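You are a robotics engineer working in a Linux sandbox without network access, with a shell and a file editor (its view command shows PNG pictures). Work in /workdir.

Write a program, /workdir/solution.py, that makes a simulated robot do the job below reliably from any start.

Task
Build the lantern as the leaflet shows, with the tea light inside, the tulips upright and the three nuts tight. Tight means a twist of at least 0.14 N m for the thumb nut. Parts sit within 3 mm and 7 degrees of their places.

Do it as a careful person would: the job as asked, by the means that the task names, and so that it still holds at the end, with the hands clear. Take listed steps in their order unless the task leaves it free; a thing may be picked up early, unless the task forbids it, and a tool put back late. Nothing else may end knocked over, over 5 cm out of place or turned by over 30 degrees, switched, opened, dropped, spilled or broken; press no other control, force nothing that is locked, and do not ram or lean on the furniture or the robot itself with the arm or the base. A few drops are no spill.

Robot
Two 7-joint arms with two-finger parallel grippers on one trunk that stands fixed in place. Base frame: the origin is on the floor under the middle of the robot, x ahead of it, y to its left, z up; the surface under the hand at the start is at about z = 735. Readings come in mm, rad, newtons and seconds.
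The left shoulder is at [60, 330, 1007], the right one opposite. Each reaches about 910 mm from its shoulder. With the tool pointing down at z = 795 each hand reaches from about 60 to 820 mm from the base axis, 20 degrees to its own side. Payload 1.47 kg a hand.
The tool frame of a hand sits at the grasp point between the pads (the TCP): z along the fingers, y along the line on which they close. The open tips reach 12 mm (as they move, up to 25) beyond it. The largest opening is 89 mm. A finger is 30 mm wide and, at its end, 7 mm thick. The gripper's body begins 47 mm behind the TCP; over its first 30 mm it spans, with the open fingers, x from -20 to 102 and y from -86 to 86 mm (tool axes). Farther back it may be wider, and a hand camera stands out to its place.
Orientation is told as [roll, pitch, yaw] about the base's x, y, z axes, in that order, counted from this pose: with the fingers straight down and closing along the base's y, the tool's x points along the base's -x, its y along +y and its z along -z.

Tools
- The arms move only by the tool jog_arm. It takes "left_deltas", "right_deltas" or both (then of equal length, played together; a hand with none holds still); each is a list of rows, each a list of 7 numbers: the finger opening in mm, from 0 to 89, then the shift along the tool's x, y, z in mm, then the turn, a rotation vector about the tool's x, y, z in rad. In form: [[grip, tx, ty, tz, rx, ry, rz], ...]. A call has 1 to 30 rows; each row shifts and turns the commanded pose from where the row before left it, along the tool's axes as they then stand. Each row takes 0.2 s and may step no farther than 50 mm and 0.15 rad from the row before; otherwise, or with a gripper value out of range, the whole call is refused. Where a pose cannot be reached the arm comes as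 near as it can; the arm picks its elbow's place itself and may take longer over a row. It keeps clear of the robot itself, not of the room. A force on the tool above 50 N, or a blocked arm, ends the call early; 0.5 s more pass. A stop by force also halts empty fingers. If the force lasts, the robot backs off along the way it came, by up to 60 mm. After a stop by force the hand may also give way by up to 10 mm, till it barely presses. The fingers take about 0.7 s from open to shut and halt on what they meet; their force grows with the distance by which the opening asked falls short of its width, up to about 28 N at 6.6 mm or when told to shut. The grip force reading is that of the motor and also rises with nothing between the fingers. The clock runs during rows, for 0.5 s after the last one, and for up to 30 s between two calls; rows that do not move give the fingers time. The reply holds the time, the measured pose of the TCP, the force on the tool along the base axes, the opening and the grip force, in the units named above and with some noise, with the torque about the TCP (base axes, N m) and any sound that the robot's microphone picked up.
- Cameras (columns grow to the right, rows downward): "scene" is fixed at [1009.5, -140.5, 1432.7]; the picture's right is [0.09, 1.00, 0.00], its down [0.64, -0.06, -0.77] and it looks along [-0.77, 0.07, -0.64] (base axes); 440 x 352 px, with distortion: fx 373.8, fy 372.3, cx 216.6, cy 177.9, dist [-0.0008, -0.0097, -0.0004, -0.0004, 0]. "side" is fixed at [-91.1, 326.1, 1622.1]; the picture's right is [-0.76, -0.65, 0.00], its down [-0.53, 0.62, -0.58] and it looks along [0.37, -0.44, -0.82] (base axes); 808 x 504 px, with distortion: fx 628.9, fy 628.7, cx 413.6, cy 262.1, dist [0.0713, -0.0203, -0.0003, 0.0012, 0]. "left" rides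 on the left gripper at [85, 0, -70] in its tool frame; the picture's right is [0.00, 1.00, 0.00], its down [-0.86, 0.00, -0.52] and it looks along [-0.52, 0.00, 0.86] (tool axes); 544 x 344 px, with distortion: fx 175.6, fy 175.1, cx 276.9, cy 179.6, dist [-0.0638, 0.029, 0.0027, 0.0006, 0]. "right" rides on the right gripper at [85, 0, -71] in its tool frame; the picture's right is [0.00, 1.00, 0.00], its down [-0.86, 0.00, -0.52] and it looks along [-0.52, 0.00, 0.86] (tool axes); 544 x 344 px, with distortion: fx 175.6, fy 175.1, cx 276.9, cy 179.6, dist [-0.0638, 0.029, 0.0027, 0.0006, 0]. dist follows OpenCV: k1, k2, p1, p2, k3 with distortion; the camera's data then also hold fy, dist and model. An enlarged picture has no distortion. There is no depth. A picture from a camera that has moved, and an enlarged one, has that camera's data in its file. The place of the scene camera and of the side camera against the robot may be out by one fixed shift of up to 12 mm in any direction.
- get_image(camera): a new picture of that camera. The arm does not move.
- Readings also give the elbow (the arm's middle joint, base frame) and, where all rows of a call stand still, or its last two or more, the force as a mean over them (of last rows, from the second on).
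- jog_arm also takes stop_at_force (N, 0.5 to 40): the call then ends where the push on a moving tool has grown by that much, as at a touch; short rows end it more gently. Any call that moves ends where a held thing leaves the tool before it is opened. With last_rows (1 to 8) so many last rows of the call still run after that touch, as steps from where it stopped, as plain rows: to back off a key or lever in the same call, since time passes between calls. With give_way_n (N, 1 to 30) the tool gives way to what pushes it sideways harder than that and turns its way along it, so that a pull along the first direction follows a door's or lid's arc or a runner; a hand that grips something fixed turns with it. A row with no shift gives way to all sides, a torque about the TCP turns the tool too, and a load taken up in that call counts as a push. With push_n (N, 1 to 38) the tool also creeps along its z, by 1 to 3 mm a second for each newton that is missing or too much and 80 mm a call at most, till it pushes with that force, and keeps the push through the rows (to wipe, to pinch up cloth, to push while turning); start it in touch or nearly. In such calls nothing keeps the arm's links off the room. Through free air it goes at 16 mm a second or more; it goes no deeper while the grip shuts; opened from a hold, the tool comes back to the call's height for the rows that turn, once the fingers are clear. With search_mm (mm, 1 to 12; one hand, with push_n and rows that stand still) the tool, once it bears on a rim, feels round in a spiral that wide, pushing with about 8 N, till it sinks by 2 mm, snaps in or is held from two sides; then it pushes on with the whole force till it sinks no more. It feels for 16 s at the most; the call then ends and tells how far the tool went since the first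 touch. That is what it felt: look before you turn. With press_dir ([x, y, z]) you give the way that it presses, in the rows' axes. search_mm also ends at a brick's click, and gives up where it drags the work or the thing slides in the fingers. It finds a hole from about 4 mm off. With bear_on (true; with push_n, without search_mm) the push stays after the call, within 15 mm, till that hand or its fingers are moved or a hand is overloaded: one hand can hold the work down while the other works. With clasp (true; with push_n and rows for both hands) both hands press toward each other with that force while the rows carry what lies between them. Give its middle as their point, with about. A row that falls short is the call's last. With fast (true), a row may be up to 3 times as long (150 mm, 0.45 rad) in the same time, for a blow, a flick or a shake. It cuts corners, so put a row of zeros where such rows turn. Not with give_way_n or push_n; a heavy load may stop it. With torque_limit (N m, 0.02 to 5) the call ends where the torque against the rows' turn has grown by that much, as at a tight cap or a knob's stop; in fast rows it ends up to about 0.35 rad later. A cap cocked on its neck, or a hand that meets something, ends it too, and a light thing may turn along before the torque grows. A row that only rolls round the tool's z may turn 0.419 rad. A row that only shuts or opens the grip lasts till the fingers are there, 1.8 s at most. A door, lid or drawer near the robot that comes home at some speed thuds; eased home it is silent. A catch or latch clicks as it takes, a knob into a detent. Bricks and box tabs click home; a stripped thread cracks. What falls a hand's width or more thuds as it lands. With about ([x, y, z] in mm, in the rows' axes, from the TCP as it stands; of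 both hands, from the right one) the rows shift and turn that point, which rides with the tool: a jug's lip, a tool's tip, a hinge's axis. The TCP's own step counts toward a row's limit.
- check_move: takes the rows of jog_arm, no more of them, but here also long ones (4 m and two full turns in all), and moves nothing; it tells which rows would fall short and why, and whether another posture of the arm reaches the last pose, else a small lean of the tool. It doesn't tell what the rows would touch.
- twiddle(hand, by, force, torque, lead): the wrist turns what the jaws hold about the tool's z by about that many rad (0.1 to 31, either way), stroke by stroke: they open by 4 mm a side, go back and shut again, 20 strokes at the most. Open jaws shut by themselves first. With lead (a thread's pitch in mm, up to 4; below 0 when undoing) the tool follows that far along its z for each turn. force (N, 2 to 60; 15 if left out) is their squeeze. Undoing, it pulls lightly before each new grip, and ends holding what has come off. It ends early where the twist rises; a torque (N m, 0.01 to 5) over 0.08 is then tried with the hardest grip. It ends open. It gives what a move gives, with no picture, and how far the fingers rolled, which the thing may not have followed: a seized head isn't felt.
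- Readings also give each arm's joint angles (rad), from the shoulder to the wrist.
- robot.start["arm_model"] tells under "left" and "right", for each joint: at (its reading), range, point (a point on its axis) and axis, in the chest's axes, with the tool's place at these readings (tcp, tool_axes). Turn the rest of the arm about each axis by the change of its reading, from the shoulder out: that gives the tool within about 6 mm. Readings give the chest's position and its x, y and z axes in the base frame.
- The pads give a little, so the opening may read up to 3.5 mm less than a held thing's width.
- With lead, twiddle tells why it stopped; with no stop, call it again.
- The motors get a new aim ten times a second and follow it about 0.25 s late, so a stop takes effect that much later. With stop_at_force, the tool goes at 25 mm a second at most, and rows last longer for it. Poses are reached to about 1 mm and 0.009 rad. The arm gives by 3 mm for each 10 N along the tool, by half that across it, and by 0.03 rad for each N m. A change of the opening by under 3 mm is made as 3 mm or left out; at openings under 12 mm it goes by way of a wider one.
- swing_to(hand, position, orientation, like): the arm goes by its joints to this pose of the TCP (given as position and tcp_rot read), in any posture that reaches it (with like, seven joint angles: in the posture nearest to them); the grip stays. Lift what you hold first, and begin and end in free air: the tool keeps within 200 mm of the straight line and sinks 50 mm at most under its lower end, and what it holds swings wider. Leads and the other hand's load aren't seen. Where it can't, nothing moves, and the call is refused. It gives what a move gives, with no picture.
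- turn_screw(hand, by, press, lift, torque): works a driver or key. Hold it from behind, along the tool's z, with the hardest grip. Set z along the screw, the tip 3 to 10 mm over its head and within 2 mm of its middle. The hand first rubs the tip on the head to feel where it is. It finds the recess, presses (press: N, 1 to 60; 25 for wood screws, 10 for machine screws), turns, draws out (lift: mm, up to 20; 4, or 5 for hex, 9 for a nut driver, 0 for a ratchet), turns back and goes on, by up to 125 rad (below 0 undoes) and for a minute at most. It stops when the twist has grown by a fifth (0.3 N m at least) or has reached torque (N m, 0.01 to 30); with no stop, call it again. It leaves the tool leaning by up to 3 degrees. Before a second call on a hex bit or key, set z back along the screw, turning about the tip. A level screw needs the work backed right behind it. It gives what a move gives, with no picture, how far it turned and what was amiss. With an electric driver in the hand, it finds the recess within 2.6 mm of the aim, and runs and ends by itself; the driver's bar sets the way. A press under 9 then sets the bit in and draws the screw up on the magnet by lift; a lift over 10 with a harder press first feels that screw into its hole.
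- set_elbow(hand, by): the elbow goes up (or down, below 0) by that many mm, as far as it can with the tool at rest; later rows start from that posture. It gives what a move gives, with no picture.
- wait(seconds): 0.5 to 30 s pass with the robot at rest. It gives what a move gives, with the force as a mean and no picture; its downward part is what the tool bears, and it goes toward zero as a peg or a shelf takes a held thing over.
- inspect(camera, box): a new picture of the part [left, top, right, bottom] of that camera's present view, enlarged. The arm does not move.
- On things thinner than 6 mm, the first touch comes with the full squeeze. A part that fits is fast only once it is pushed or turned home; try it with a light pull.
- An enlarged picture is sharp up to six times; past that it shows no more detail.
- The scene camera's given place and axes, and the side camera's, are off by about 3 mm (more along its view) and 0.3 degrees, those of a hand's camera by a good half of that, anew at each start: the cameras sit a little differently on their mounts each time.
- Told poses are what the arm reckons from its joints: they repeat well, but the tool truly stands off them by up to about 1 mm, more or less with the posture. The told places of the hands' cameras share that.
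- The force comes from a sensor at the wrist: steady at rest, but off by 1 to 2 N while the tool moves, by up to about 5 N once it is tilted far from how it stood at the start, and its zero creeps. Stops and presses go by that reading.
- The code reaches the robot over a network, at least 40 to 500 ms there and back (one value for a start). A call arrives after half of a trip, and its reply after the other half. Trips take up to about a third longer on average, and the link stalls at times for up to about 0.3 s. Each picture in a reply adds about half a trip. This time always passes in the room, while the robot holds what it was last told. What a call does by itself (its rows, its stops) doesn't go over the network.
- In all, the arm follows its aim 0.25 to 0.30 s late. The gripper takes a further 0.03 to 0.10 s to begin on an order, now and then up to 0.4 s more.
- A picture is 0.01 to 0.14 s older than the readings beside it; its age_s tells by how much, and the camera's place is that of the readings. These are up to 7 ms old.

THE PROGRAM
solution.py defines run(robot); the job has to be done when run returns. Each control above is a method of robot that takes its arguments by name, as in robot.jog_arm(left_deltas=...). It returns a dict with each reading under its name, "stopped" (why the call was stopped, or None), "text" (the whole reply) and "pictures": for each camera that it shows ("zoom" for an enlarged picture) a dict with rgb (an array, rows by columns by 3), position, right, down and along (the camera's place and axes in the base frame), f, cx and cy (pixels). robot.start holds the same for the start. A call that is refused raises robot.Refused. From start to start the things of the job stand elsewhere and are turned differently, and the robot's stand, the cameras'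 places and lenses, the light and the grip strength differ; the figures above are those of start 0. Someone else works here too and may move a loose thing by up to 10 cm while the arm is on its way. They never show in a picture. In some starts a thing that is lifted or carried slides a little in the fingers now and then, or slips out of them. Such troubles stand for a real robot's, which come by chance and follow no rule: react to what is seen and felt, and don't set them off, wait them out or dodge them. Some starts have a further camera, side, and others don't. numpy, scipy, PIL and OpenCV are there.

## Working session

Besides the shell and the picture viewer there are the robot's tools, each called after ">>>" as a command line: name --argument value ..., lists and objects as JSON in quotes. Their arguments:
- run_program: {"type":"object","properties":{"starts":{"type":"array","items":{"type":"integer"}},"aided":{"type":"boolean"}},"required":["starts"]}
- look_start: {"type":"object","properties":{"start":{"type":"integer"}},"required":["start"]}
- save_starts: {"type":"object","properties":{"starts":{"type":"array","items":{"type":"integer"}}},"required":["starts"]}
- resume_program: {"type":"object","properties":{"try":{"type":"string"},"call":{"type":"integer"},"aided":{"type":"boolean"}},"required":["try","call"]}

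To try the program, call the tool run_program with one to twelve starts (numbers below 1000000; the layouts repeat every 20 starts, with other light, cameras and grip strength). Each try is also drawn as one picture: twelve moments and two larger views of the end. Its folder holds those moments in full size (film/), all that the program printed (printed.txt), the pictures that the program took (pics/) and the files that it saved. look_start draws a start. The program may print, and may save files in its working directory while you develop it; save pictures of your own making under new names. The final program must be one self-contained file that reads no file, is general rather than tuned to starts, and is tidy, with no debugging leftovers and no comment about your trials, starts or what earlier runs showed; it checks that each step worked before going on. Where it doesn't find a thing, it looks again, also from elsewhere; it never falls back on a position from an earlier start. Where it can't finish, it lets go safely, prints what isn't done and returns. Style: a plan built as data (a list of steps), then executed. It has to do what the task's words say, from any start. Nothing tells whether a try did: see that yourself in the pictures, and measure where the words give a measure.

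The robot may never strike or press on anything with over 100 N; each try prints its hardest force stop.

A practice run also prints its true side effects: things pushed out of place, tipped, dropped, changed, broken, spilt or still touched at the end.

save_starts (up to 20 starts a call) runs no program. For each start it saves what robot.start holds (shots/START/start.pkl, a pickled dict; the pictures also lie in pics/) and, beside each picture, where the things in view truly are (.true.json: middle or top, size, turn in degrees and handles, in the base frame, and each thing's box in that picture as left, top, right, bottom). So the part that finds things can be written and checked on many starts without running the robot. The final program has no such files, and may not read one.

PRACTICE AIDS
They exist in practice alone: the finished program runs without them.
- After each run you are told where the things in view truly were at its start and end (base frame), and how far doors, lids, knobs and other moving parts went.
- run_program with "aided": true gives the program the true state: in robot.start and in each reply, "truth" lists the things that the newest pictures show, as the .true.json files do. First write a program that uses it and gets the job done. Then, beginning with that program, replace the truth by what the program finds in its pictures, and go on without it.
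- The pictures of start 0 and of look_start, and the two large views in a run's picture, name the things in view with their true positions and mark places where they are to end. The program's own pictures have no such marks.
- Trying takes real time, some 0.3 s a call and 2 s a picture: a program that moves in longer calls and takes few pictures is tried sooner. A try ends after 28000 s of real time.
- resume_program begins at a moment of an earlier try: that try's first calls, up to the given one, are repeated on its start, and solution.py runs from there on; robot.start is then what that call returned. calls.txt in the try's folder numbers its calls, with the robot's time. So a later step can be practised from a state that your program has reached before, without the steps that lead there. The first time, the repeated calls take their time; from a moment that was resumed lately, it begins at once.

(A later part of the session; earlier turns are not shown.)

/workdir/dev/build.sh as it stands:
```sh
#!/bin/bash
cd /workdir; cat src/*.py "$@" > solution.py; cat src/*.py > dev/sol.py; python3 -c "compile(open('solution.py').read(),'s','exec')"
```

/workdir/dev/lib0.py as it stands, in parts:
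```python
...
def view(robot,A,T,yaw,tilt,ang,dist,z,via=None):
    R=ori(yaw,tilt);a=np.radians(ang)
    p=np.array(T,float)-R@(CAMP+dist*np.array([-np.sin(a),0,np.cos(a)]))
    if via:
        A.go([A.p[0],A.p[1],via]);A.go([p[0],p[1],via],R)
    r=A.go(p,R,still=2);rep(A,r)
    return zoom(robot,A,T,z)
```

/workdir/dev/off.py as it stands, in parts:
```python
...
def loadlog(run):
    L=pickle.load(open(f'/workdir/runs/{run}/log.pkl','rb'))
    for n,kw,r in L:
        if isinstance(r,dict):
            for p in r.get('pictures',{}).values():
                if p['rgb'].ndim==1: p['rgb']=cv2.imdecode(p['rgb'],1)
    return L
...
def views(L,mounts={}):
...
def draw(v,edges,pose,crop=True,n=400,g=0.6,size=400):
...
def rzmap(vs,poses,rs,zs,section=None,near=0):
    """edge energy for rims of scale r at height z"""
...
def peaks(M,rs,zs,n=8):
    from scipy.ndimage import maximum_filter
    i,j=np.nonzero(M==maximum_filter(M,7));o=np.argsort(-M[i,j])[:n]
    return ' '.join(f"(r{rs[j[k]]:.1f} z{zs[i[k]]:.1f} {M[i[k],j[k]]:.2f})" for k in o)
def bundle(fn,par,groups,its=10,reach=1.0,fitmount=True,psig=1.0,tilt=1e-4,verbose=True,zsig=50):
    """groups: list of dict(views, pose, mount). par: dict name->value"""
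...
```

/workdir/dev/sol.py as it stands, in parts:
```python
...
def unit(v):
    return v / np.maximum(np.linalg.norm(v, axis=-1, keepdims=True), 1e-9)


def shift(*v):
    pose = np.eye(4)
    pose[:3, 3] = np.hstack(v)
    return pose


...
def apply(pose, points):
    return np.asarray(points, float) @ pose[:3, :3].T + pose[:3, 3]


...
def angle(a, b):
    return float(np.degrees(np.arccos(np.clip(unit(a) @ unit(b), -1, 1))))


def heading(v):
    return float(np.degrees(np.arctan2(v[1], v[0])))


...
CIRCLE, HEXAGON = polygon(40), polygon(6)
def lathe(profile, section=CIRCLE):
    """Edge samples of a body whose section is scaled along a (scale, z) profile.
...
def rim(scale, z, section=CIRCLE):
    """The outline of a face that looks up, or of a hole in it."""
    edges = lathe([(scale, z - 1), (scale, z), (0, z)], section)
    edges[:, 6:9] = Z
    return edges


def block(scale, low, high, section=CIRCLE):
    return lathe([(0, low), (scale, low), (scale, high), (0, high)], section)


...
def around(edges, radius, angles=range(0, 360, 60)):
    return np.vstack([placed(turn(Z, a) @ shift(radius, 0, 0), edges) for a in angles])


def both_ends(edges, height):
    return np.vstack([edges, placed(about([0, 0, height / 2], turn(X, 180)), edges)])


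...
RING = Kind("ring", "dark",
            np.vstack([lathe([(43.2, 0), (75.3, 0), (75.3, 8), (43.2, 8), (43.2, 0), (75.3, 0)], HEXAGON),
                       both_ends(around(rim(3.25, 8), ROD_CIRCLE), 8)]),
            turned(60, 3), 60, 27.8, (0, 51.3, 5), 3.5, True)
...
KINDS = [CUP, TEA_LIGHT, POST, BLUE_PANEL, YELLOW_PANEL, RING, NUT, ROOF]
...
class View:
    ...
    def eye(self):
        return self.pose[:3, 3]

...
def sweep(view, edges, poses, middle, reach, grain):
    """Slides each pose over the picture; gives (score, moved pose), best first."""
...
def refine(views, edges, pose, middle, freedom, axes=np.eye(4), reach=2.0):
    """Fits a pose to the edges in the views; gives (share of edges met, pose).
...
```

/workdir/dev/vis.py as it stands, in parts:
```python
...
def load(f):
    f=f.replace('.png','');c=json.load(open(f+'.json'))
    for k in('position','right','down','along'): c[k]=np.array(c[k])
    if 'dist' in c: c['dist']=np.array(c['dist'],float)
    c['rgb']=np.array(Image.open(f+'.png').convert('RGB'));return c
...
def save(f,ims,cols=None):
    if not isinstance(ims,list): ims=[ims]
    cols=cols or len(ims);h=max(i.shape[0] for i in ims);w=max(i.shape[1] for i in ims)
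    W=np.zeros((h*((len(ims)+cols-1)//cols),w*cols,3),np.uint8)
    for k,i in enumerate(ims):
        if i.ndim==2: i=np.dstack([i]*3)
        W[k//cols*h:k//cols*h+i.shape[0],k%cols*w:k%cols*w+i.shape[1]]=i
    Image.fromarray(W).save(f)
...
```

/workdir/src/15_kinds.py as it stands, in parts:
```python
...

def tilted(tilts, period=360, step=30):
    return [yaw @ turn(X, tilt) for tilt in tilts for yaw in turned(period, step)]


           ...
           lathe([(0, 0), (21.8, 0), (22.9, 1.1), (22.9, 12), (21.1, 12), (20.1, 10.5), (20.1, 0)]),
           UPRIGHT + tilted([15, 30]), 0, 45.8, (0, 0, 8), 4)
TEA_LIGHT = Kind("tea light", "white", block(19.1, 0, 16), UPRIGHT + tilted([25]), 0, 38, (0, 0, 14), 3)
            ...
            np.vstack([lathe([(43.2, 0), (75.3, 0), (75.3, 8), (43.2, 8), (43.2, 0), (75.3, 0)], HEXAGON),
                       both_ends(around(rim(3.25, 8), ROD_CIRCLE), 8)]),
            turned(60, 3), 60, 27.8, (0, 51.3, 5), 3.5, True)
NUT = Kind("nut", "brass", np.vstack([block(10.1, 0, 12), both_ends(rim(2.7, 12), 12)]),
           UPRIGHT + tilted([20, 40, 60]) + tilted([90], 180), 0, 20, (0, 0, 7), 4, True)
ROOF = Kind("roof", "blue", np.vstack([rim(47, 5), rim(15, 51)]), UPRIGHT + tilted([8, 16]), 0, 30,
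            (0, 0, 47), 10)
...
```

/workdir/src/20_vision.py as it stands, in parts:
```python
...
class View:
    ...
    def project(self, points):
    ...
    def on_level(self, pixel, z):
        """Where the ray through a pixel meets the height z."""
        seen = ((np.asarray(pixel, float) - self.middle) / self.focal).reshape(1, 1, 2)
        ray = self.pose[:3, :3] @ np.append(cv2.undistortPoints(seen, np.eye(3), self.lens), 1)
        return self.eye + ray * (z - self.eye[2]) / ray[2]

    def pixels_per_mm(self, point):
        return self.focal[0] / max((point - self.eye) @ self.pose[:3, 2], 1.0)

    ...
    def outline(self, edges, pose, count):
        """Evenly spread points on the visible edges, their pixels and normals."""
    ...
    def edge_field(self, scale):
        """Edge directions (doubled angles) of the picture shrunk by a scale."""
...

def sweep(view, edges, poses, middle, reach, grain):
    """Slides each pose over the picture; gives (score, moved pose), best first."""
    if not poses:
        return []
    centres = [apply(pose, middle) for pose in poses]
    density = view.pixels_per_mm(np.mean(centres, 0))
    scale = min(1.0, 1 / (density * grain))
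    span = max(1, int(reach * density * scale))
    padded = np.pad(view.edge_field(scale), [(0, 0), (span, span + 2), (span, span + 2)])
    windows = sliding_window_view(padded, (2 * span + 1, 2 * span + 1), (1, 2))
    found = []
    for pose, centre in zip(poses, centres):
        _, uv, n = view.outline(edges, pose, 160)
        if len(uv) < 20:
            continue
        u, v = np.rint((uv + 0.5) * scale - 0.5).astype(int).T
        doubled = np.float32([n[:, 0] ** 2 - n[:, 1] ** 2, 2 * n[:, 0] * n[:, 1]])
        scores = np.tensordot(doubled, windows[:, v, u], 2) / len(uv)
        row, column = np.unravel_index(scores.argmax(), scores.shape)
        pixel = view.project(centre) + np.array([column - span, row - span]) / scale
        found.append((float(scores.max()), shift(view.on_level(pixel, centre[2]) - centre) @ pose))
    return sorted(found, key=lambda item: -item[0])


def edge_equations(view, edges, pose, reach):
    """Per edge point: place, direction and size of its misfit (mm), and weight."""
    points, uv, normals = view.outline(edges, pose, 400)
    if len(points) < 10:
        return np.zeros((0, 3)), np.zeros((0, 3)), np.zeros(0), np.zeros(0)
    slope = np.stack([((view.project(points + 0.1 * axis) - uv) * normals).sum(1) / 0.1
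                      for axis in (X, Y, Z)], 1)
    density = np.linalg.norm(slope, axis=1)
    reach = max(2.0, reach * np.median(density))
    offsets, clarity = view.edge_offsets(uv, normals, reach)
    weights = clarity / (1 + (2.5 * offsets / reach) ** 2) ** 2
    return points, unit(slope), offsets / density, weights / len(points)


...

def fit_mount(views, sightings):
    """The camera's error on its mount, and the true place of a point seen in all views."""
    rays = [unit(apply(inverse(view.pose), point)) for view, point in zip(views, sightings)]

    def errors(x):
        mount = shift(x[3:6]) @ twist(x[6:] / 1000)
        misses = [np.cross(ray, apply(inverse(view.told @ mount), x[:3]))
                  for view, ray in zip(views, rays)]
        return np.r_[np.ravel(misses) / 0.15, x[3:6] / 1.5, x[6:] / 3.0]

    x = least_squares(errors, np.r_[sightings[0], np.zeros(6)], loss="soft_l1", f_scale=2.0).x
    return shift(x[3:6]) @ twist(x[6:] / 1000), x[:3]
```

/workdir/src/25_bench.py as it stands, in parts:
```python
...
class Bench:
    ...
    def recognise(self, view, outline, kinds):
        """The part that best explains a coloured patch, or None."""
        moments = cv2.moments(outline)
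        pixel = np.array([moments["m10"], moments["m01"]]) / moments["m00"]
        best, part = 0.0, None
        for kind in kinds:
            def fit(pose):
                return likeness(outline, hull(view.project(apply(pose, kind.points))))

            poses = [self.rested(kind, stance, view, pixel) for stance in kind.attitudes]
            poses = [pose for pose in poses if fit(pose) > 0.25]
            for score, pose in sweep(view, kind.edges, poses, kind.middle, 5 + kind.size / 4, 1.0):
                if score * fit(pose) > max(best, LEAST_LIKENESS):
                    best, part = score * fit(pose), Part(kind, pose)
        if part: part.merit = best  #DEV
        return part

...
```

```bash
cd /workdir; cat > /tmp/a.py <<'E'
from off import *
K={k.name:k for k in KINDS}
def measure(kind,views,middle):
    stances=[shift(middle)@a@shift(-kind.middle) for a in kind.attitudes]
    found=sweep(views[0],kind.edges,stances,kind.middle,12,.6)[:5]
    return max((refine(views,kind.edges,p,kind.middle,[5,5,5,10,10,10 if kind.period else .01],p,reach=3) for s,p in found),key=lambda x:x[0])
ims=[]
for s in(0,4,17):
    L=loadlog(f'012_start{s}');V=views(L)
    for name,pose,ks in pickle.load(open(f'runs/012_start{s}/out.pkl','rb')):
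        if len(ks)<2: continue
        kind=K[name];vs=[V[k] for k in ks];t=time.time();sc,p=measure(kind,vs[:2],apply(pose,kind.middle))
        print(s,name,ks,round(sc,2),apply(p,kind.middle),f'tilt{angle(p[:3,2],Z):.1f} dir{heading(p[:3,2]):.0f} {time.time()-t:.1f}s')
        if name in('nut','roof') and s or name=='cup' and not s: ims+=[draw(v,kind.edges,p,n=120,size=270) for v in vs[:2]]
save('/tmp/m.png',ims,6)
E
dev/py /tmp/a.py
```

```text
0 cup [9, 12, 15] 0.55 [ 221.52 -186.57  749.92] tilt32.1 dir-180 0.3s
0 post [18, 21, 24] 0.62 [280.08  79.   787.36] tilt0.2 dir39 0.2s
0 nut [27, 30, 33] 0.57 [ 297.   -239.78  750.4 ] tilt2.7 dir-42 0.2s
0 nut [36, 39, 42] 0.53 [ 355.45 -217.91  750.72] tilt2.7 dir-48 0.2s
0 nut [45, 48, 51] 0.25 [368.25  79.71 759.5 ] tilt90.8 dir5 0.2s
0 nut [54, 57, 60] 0.16 [ 451.49 -401.38  756.21] tilt18.9 dir120 0.2s
0 roof [63, 66, 69] 0.44 [ 449.7  -403.77  767.11] tilt1.1 dir26 0.2s
0 tea light [72, 75, 78] 0.75 [303.27 -29.85 757.13] tilt0.0 dir180 0.1s
0 ring [81, 84, 87] 0.47 [ 459.49 -258.03  750.7 ] tilt0.9 dir-57 0.4s
4 nut [9, 12, 15] 0.44 [ 360.78 -297.81  742.54] tilt89.9 dir4 0.2s
4 nut [18, 21, 24] 0.65 [ 363.26 -133.81  747.16] tilt89.1 dir-5 0.2s
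4 post [27, 30, 33] 0.67 [430.49 180.59 789.64] tilt1.0 dir81 0.2s
4 cup [36, 39, 42] 0.22 [430.42 -99.21 760.36] tilt10.9 dir-116 0.2s
4 nut [45, 48, 51] 0.23 [ 509.91 -367.93  743.6 ] tilt20.5 dir25 0.2s
4 nut [54, 57, 60] 0.18 [ 597.74 -362.55  745.46] tilt61.8 dir-88 0.2s
4 roof [63, 66, 69] 0.4 [ 600.49 -339.43  769.7 ] tilt0.9 dir9 0.2s
4 ring [72, 75, 78] 0.53 [ 604.7  -126.12  753.38] tilt0.6 dir-106 0.3s
17 nut [9, 12, 15] 0.36 [309.54 -96.3  743.33] tilt95.0 dir6 0.2s
17 cup [18, 21, 24] 0.29 [326.33  35.1  755.41] tilt11.1 dir40 0.2s
17 nut [27, 30, 33] 0.14 [ 349.36 -346.62  746.02] tilt90.9 dir-89 0.1s
17 nut [36, 39, 42] 0.17 [379.04 230.41 756.63] tilt88.7 dir2 0.2s
17 nut [45, 48, 51] 0.67 [ 413.77 -150.39  751.65] tilt2.0 dir-116 0.1s
17 nut [54, 57, 60] 0.66 [ 439.91 -328.46  740.35] tilt1.8 dir-16 0.2s
17 roof [63, 66, 69] 0.38 [ 353.02 -318.36  768.82] tilt15.1 dir-91 0.2s
17 tea light [72, 75, 78] 0.06 [ 243.98 -303.88  749.91] tilt23.5 dir90 0.1s
17 tea light [81, 84, 87] 0.62 [382.05 126.19 757.69] tilt0.4 dir10 0.1s
17 ring [90, 93, 96] 0.47 [ 540.64 -179.82  751.75] tilt1.5 dir-92 0.3s
```

View /tmp/m.png

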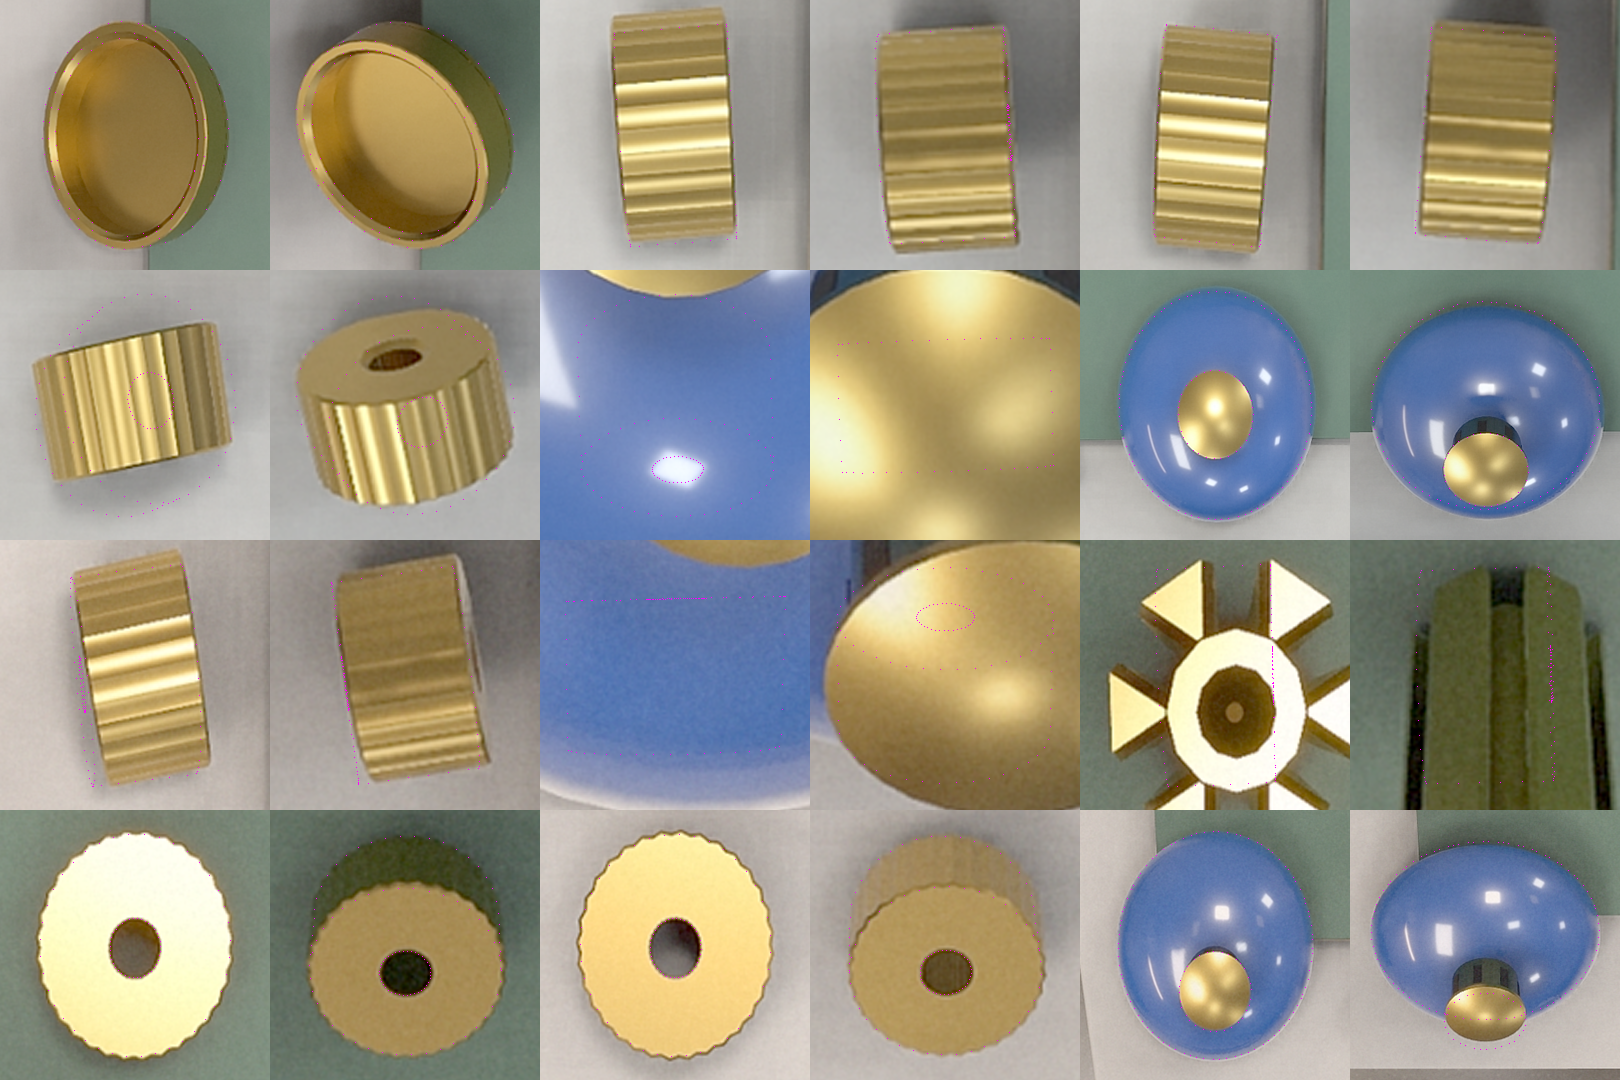

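```bash
cd /workdir; cat > /tmp/b.py <<'E'
exec(open('/tmp/a.py').read().split('ims=[]')[0])
G={}
for s in(0,4,17):
    L=loadlog(f'012_start{s}');V=views(L)
    for name,pose,ks in pickle.load(open(f'runs/012_start{s}/out.pkl','rb')):
        kind=K[name];vs=[V[k] for k in ks];sc,p=measure(kind,vs[1:],apply(pose,kind.middle))
        if sc>.33: G.setdefault(name,[]).append(dict(views=vs,pose=p,mount=np.eye(4)))
        if name=='cup': print(s,sc,pp(p))
print({k:len(v) for k,v in G.items()})
r=bundle(lambda r,h,q:np.vstack([block(r,0,h),both_ends(rim(q,h),h)]),dict(r=10.1,h=10.5,q=2.7),G['nut'],reach=1.5,tilt=.1,verbose=False);print(r)
r=bundle(lambda R,r,h:np.vstack([rim(R,5),rim(r,h)]),dict(R=47,r=13,h=51),G['roof'],reach=2.5,tilt=.1,verbose=False,psig=3,its=14);print(r,[pp(g['pose']) for g in G['roof']])
r=bundle(lambda r,h:block(r,0,h),dict(r=19.1,h=16),G['tea light'],reach=1.5,tilt=.1,verbose=False);print(r,[pp(g['pose']) for g in G['tea light']])
for n,rs,zs in(('roof',np.arange(8,50,.25),np.arange(-2,56,.5)),('cup',np.arange(17,25,.1),np.arange(-2,15,.25))):
    vs=[v for g in G[n] for v in g['views']];ps=[g['pose'] for g in G[n] for v in g['views']];print(n,peaks(rzmap(vs,ps,rs,zs),rs,zs))
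for g in G['ring']: print(refine(g['views'],RING.edges,g['pose'],RING.middle,[3]*6)[0])
f=lambda R,r,h,q,c:np.vstack([lathe([(r,0),(R,0),(R,h),(r,h),(r,0),(R,0)],HEXAGON),around(rim(q,h),c)])
print(bundle(f,dict(R=75.3,r=43.2,h=8,q=3.25,c=62),G['ring'],tilt=.1))
E
dev/py /tmp/b.py
```

```text
0 0.47698616686325446 [ 224.67 -186.5   744.75] up[-536.14   -0.13] yaw-90.00Traceback (most recent call last):
  File "/tmp/b.py", line 6, in <module>
    kind=K[name];vs=[V[k] for k in ks];sc,p=measure(kind,vs[1:],apply(pose,kind.middle))
                                            ~~~~~~~^^^^^^^^^^^^^^^^^^^^^^^^^^^^^^^^^^^^^
  File "<string>", line 5, in measure
IndexError: list index out of range
```

```bash
cd /workdir && sed -i 's/^        kind=K\[name\]/        if len(ks)<3: continue\n        kind=K[name]/' /tmp/b.py && dev/py /tmp/b.py
```

```text
0 0.47698616686325446 [ 224.67 -186.5   744.75] up[-536.14   -0.13] yaw-90.00
4 0.21287019353513958 [429.59 -94.33 755.21] up[ 41.36 -41.26] yaw0.07
17 0.2721043018414111 [326.68  38.06 750.3 ] up[  8.96 -49.64] yaw0.02
{'cup': 1, 'post': 2, 'nut': 8, 'roof': 1, 'tea light': 2, 'ring': 2}
{'r': np.float64(10.194269163280044), 'h': np.float64(11.719207004578962), 'q': np.float64(2.7607701921267944)}
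{'R': np.float64(47.24966287083483), 'r': np.float64(15.065934664761098), 'h': np.float64(49.1645420276205)} ['[ 449.77 -403.23  743.1 ] up[17.58 -3.71] yaw-1.09']
{'r': np.float64(19.133089710062524), 'h': np.float64(16.417727939890405)} ['[303.73 -29.65 748.69] up[-4.   -2.82] yaw4.09', '[382.09 125.24 749.25] up[ 4.41 -3.2 ] yaw-1.53']
roof (r15.0 z49.0 2.47) (r15.8 z40.5 1.84) (r47.0 z8.0 1.79) (r17.2 z21.5 1.59) (r17.8 z12.5 1.56) (r12.8 z30.5 1.45) (r10.0 z19.5 1.45) (r8.8 z22.5 1.42)
cup (r23.1 z11.5 2.19) (r21.1 z12.0 1.97) (r20.0 z10.5 1.88) (r20.5 z10.0 1.85) (r21.0 z9.5 1.81) (r23.0 z1.0 1.37) (r17.7 z6.2 1.32) (r24.9 z6.5 1.31)
0.4921667013462391
0.4060334061367107
{'R': 76.25, 'r': 43.86, 'h': 8.07, 'q': 3.04, 'c': 62.19} score [0.79 0.78 0.76 0.78 0.77 0.31]
   [ 459.39 -258.18  744.74] up[ 1.15 -0.91] yaw55.24 mount [ 0.07 -0.44 -0.25] [-1.44  0.44 -1.82]
   [ 540.72 -177.88  745.21] up[ 1.08 -0.14] yaw16.31 mount [ 0.14 -1.48 -0.92] [ 0.28 -1.03  1.56]
{'R': np.float64(76.2515190250345), 'r': np.float64(43.863026015615844), 'h': np.float64(8.070156827470122), 'q': np.float64(3.04143348830948), 'c': np.float64(62.18969361011904)}
```

```bash
cd /workdir && python3 - <<'E'
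s=open('/workdir/src/20_vision.py').read()
i=s.index('def sweep');j=s.index('def edge_equations')
s=s[:i]+'''def best(fits, count=None):
    """The best of some (score, pose) pairs, or a list of the best few."""
    ranked = sorted(fits, key=lambda fit: -fit[0])
    return ranked[:count] if count else ranked[0]


def sweep(view, edges, poses, middle, reach, grain):
    """Slides each pose over the picture to where it fits best; gives (score, pose) pairs."""
    centres = [apply(pose, middle) for pose in poses]
    density = view.pixels_per_mm(np.mean(centres, 0))
    scale = min(1.0, 1 / (density * grain))
    span = max(1, int(reach * density * scale))
    padded = np.pad(view.edge_field(scale), [(0, 0), (span, span + 2), (span, span + 2)])
    windows = sliding_window_view(padded, (2 * span + 1, 2 * span + 1), (1, 2))
    found = []
    for pose, centre in zip(poses, centres):
        _, uv, n = view.outline(edges, pose, 160)
        u, v = np.rint((uv + 0.5) * scale - 0.5).astype(int).T
        doubled = np.float32([n[:, 0] ** 2 - n[:, 1] ** 2, 2 * n[:, 0] * n[:, 1]])
        scores = np.tensordot(doubled, windows[:, v, u], 2) / max(len(uv), 20)
        row, column = np.unravel_index(scores.argmax(), scores.shape)
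        pixel = view.project(centre) + np.array([column - span, row - span]) / scale
        found.append((float(scores.max()), shift(view.on_level(pixel, centre[2]) - centre) @ pose))
    return found


def crossing(views, sightings):
    """The point nearest to the rays from the cameras through the sightings."""
    rays = [unit(point - view.eye) for view, point in zip(views, sightings)]
    across = [1.001 * np.eye(3) - np.outer(ray, ray) for ray in rays]
    return np.linalg.solve(sum(across), sum(a @ point for a, point in zip(across, sightings)))


'''+s[j:]
i=s.index('def fit_mount')
s=s[:i]+'''def locate(views, kind, guesses, reach):
    """Finds a part near one of the guessed poses, in views from different sides."""
    grain = 0.5 + kind.size / 50
    slid = [sweep(view, kind.edges, guesses, kind.middle, reach, grain) for view in views]
    fits = []
    for pairs in sorted(zip(*slid), key=lambda pairs: -sum(score for score, _ in pairs))[:4]:
        middles = [apply(pose, kind.middle) for _, pose in pairs]
        pose = shift(crossing(views, middles) - middles[0]) @ pairs[0][1]
        freedom = [5, 5, 5, 10, 10, 10 if kind.period else FIXED]
        fits.append(refine(views, kind.edges, pose, kind.middle, freedom, pose, 2.5 * grain))
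    return best(fits)


'''+s[i:]
open('/workdir/src/20_vision.py','w').write(s)
s=open('/workdir/src/15_kinds.py').read()
s=s.replace('43.2','43.8').replace('75.3','76.1').replace('rim(3.25, 8)','rim(3.05, 8)').replace('27.8, (0, 51.3','28, (0, 52').replace('rim(47, 5)','rim(47.2, 7)')
s=s.replace('tilted([15, 30])','tilted([12, 22, 32])').replace('def tilted(tilts, period=360, step=30)','def tilted(tilts, period=360, step=18)').replace('UPRIGHT + tilted([20, 40, 60]) + tilted([90], 180)','UPRIGHT + tilted([30, 60], 360, 30) + tilted([90], 180, 10)')
open('/workdir/src/15_kinds.py','w').write(s)
s=open('/workdir/src/25_bench.py').read()
s=s.replace('''> 0.25]
''','''> 0.25]
            if not poses:
                continue
''').replace('best, part','merit, part').replace('max(best,','max(merit,').replace('part.merit = best','part.merit = merit')
open('/workdir/src/25_bench.py','w').write(s)
E
sed -i 's/^FIT_NOISE = .*/&\nFIXED = 0.01/' src/10_parts.py; dev/build.sh
cat > /tmp/a.py <<'E'
from off import *
K={k.name:k for k in KINDS}
def measure(kind,views,middle):
    return locate(views,kind,[shift(middle)@a@shift(-kind.middle) for a in kind.attitudes],14)
ims=[]
for s in(0,4,17):
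    L=loadlog(f'012_start{s}');V=views(L)
    for name,pose,ks in pickle.load(open(f'runs/012_start{s}/out.pkl','rb')):
        if len(ks)<2: continue
        kind=K[name];vs=[V[k] for k in ks];t=time.time();sc,p=measure(kind,vs[:2],apply(pose,kind.middle))
        print(s,name,ks[0],round(sc,2),apply(p,kind.middle),f'tilt{angle(p[:3,2],Z):.1f} dir{heading(p[:3,2]):.0f} {time.time()-t:.1f}s')
E
dev/py /tmp/a.py
```

```text
0 cup 9 0.55 [ 221.51 -186.57  749.91] tilt32.2 dir-180 0.3s
0 post 18 0.61 [280.09  78.86 787.35] tilt0.3 dir68 0.2s
0 nut 27 0.55 [ 296.94 -239.86  750.33] tilt2.8 dir-21 0.2s
0 nut 36 0.54 [ 355.43 -217.99  750.53] tilt2.3 dir-31 0.2s
0 nut 45 0.4 [368.69  76.7  795.12] tilt89.9 dir6 0.2s
0 nut 54 0.2 [ 454.6  -410.41  775.12] tilt27.0 dir88 0.2s
0 roof 63 0.51 [ 450.15 -403.58  770.75] tilt0.2 dir-149 0.2s
0 tea light 72 0.75 [303.27 -29.85 757.13] tilt0.0 dir179 0.1s
0 ring 81 0.75 [ 459.34 -258.23  748.96] tilt0.1 dir-102 0.3s
4 nut 9 0.48 [ 360.68 -297.    744.07] tilt89.8 dir4 0.1s
4 nut 18 0.6 [ 363.21 -133.78  745.32] tilt89.7 dir-5 0.1s
4 post 27 0.53 [430.59 179.95 789.61] tilt1.8 dir88 0.2s
4 cup 36 0.58 [430.67 -98.65 752.86] tilt0.7 dir82 0.3s
4 nut 45 0.45 [ 510.06 -367.01  746.08] tilt91.5 dir-79 0.1s
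4 nut 54 0.19 [ 598.33 -362.3   753.25] tilt62.3 dir-90 0.1s
4 roof 63 0.44 [ 600.81 -339.09  771.04] tilt0.7 dir-91 0.2s
4 ring 72 0.78 [ 604.78 -126.28  751.66] tilt0.0 dir4 0.3s
17 nut 9 0.6 [310.51 -95.25 744.58] tilt89.5 dir11 0.1s
17 cup 18 0.56 [327.13  35.37 751.53] tilt0.3 dir-3 0.3s
17 nut 27 0.28 [ 329.07 -343.71  739.78] tilt63.3 dir-119 0.1s
17 nut 36 0.4 [379.44 231.02 788.16] tilt90.0 dir-3 0.1s
17 nut 45 0.67 [ 413.76 -150.44  751.59] tilt1.5 dir-121 0.1s
17 nut 54 0.64 [ 440.03 -328.4   740.38] tilt1.1 dir-64 0.1s
17 roof 63 0.43 [ 352.97 -317.91  765.46] tilt15.3 dir-91 0.2s
17 tea light 72 0.07 [ 243.76 -292.97  771.29] tilt26.2 dir73 0.1s
17 tea light 81 0.62 [382.05 126.19 757.69] tilt0.4 dir10 0.1s
17 ring 90 0.71 [ 540.68 -179.64  749.45] tilt0.2 dir122 0.3s
```

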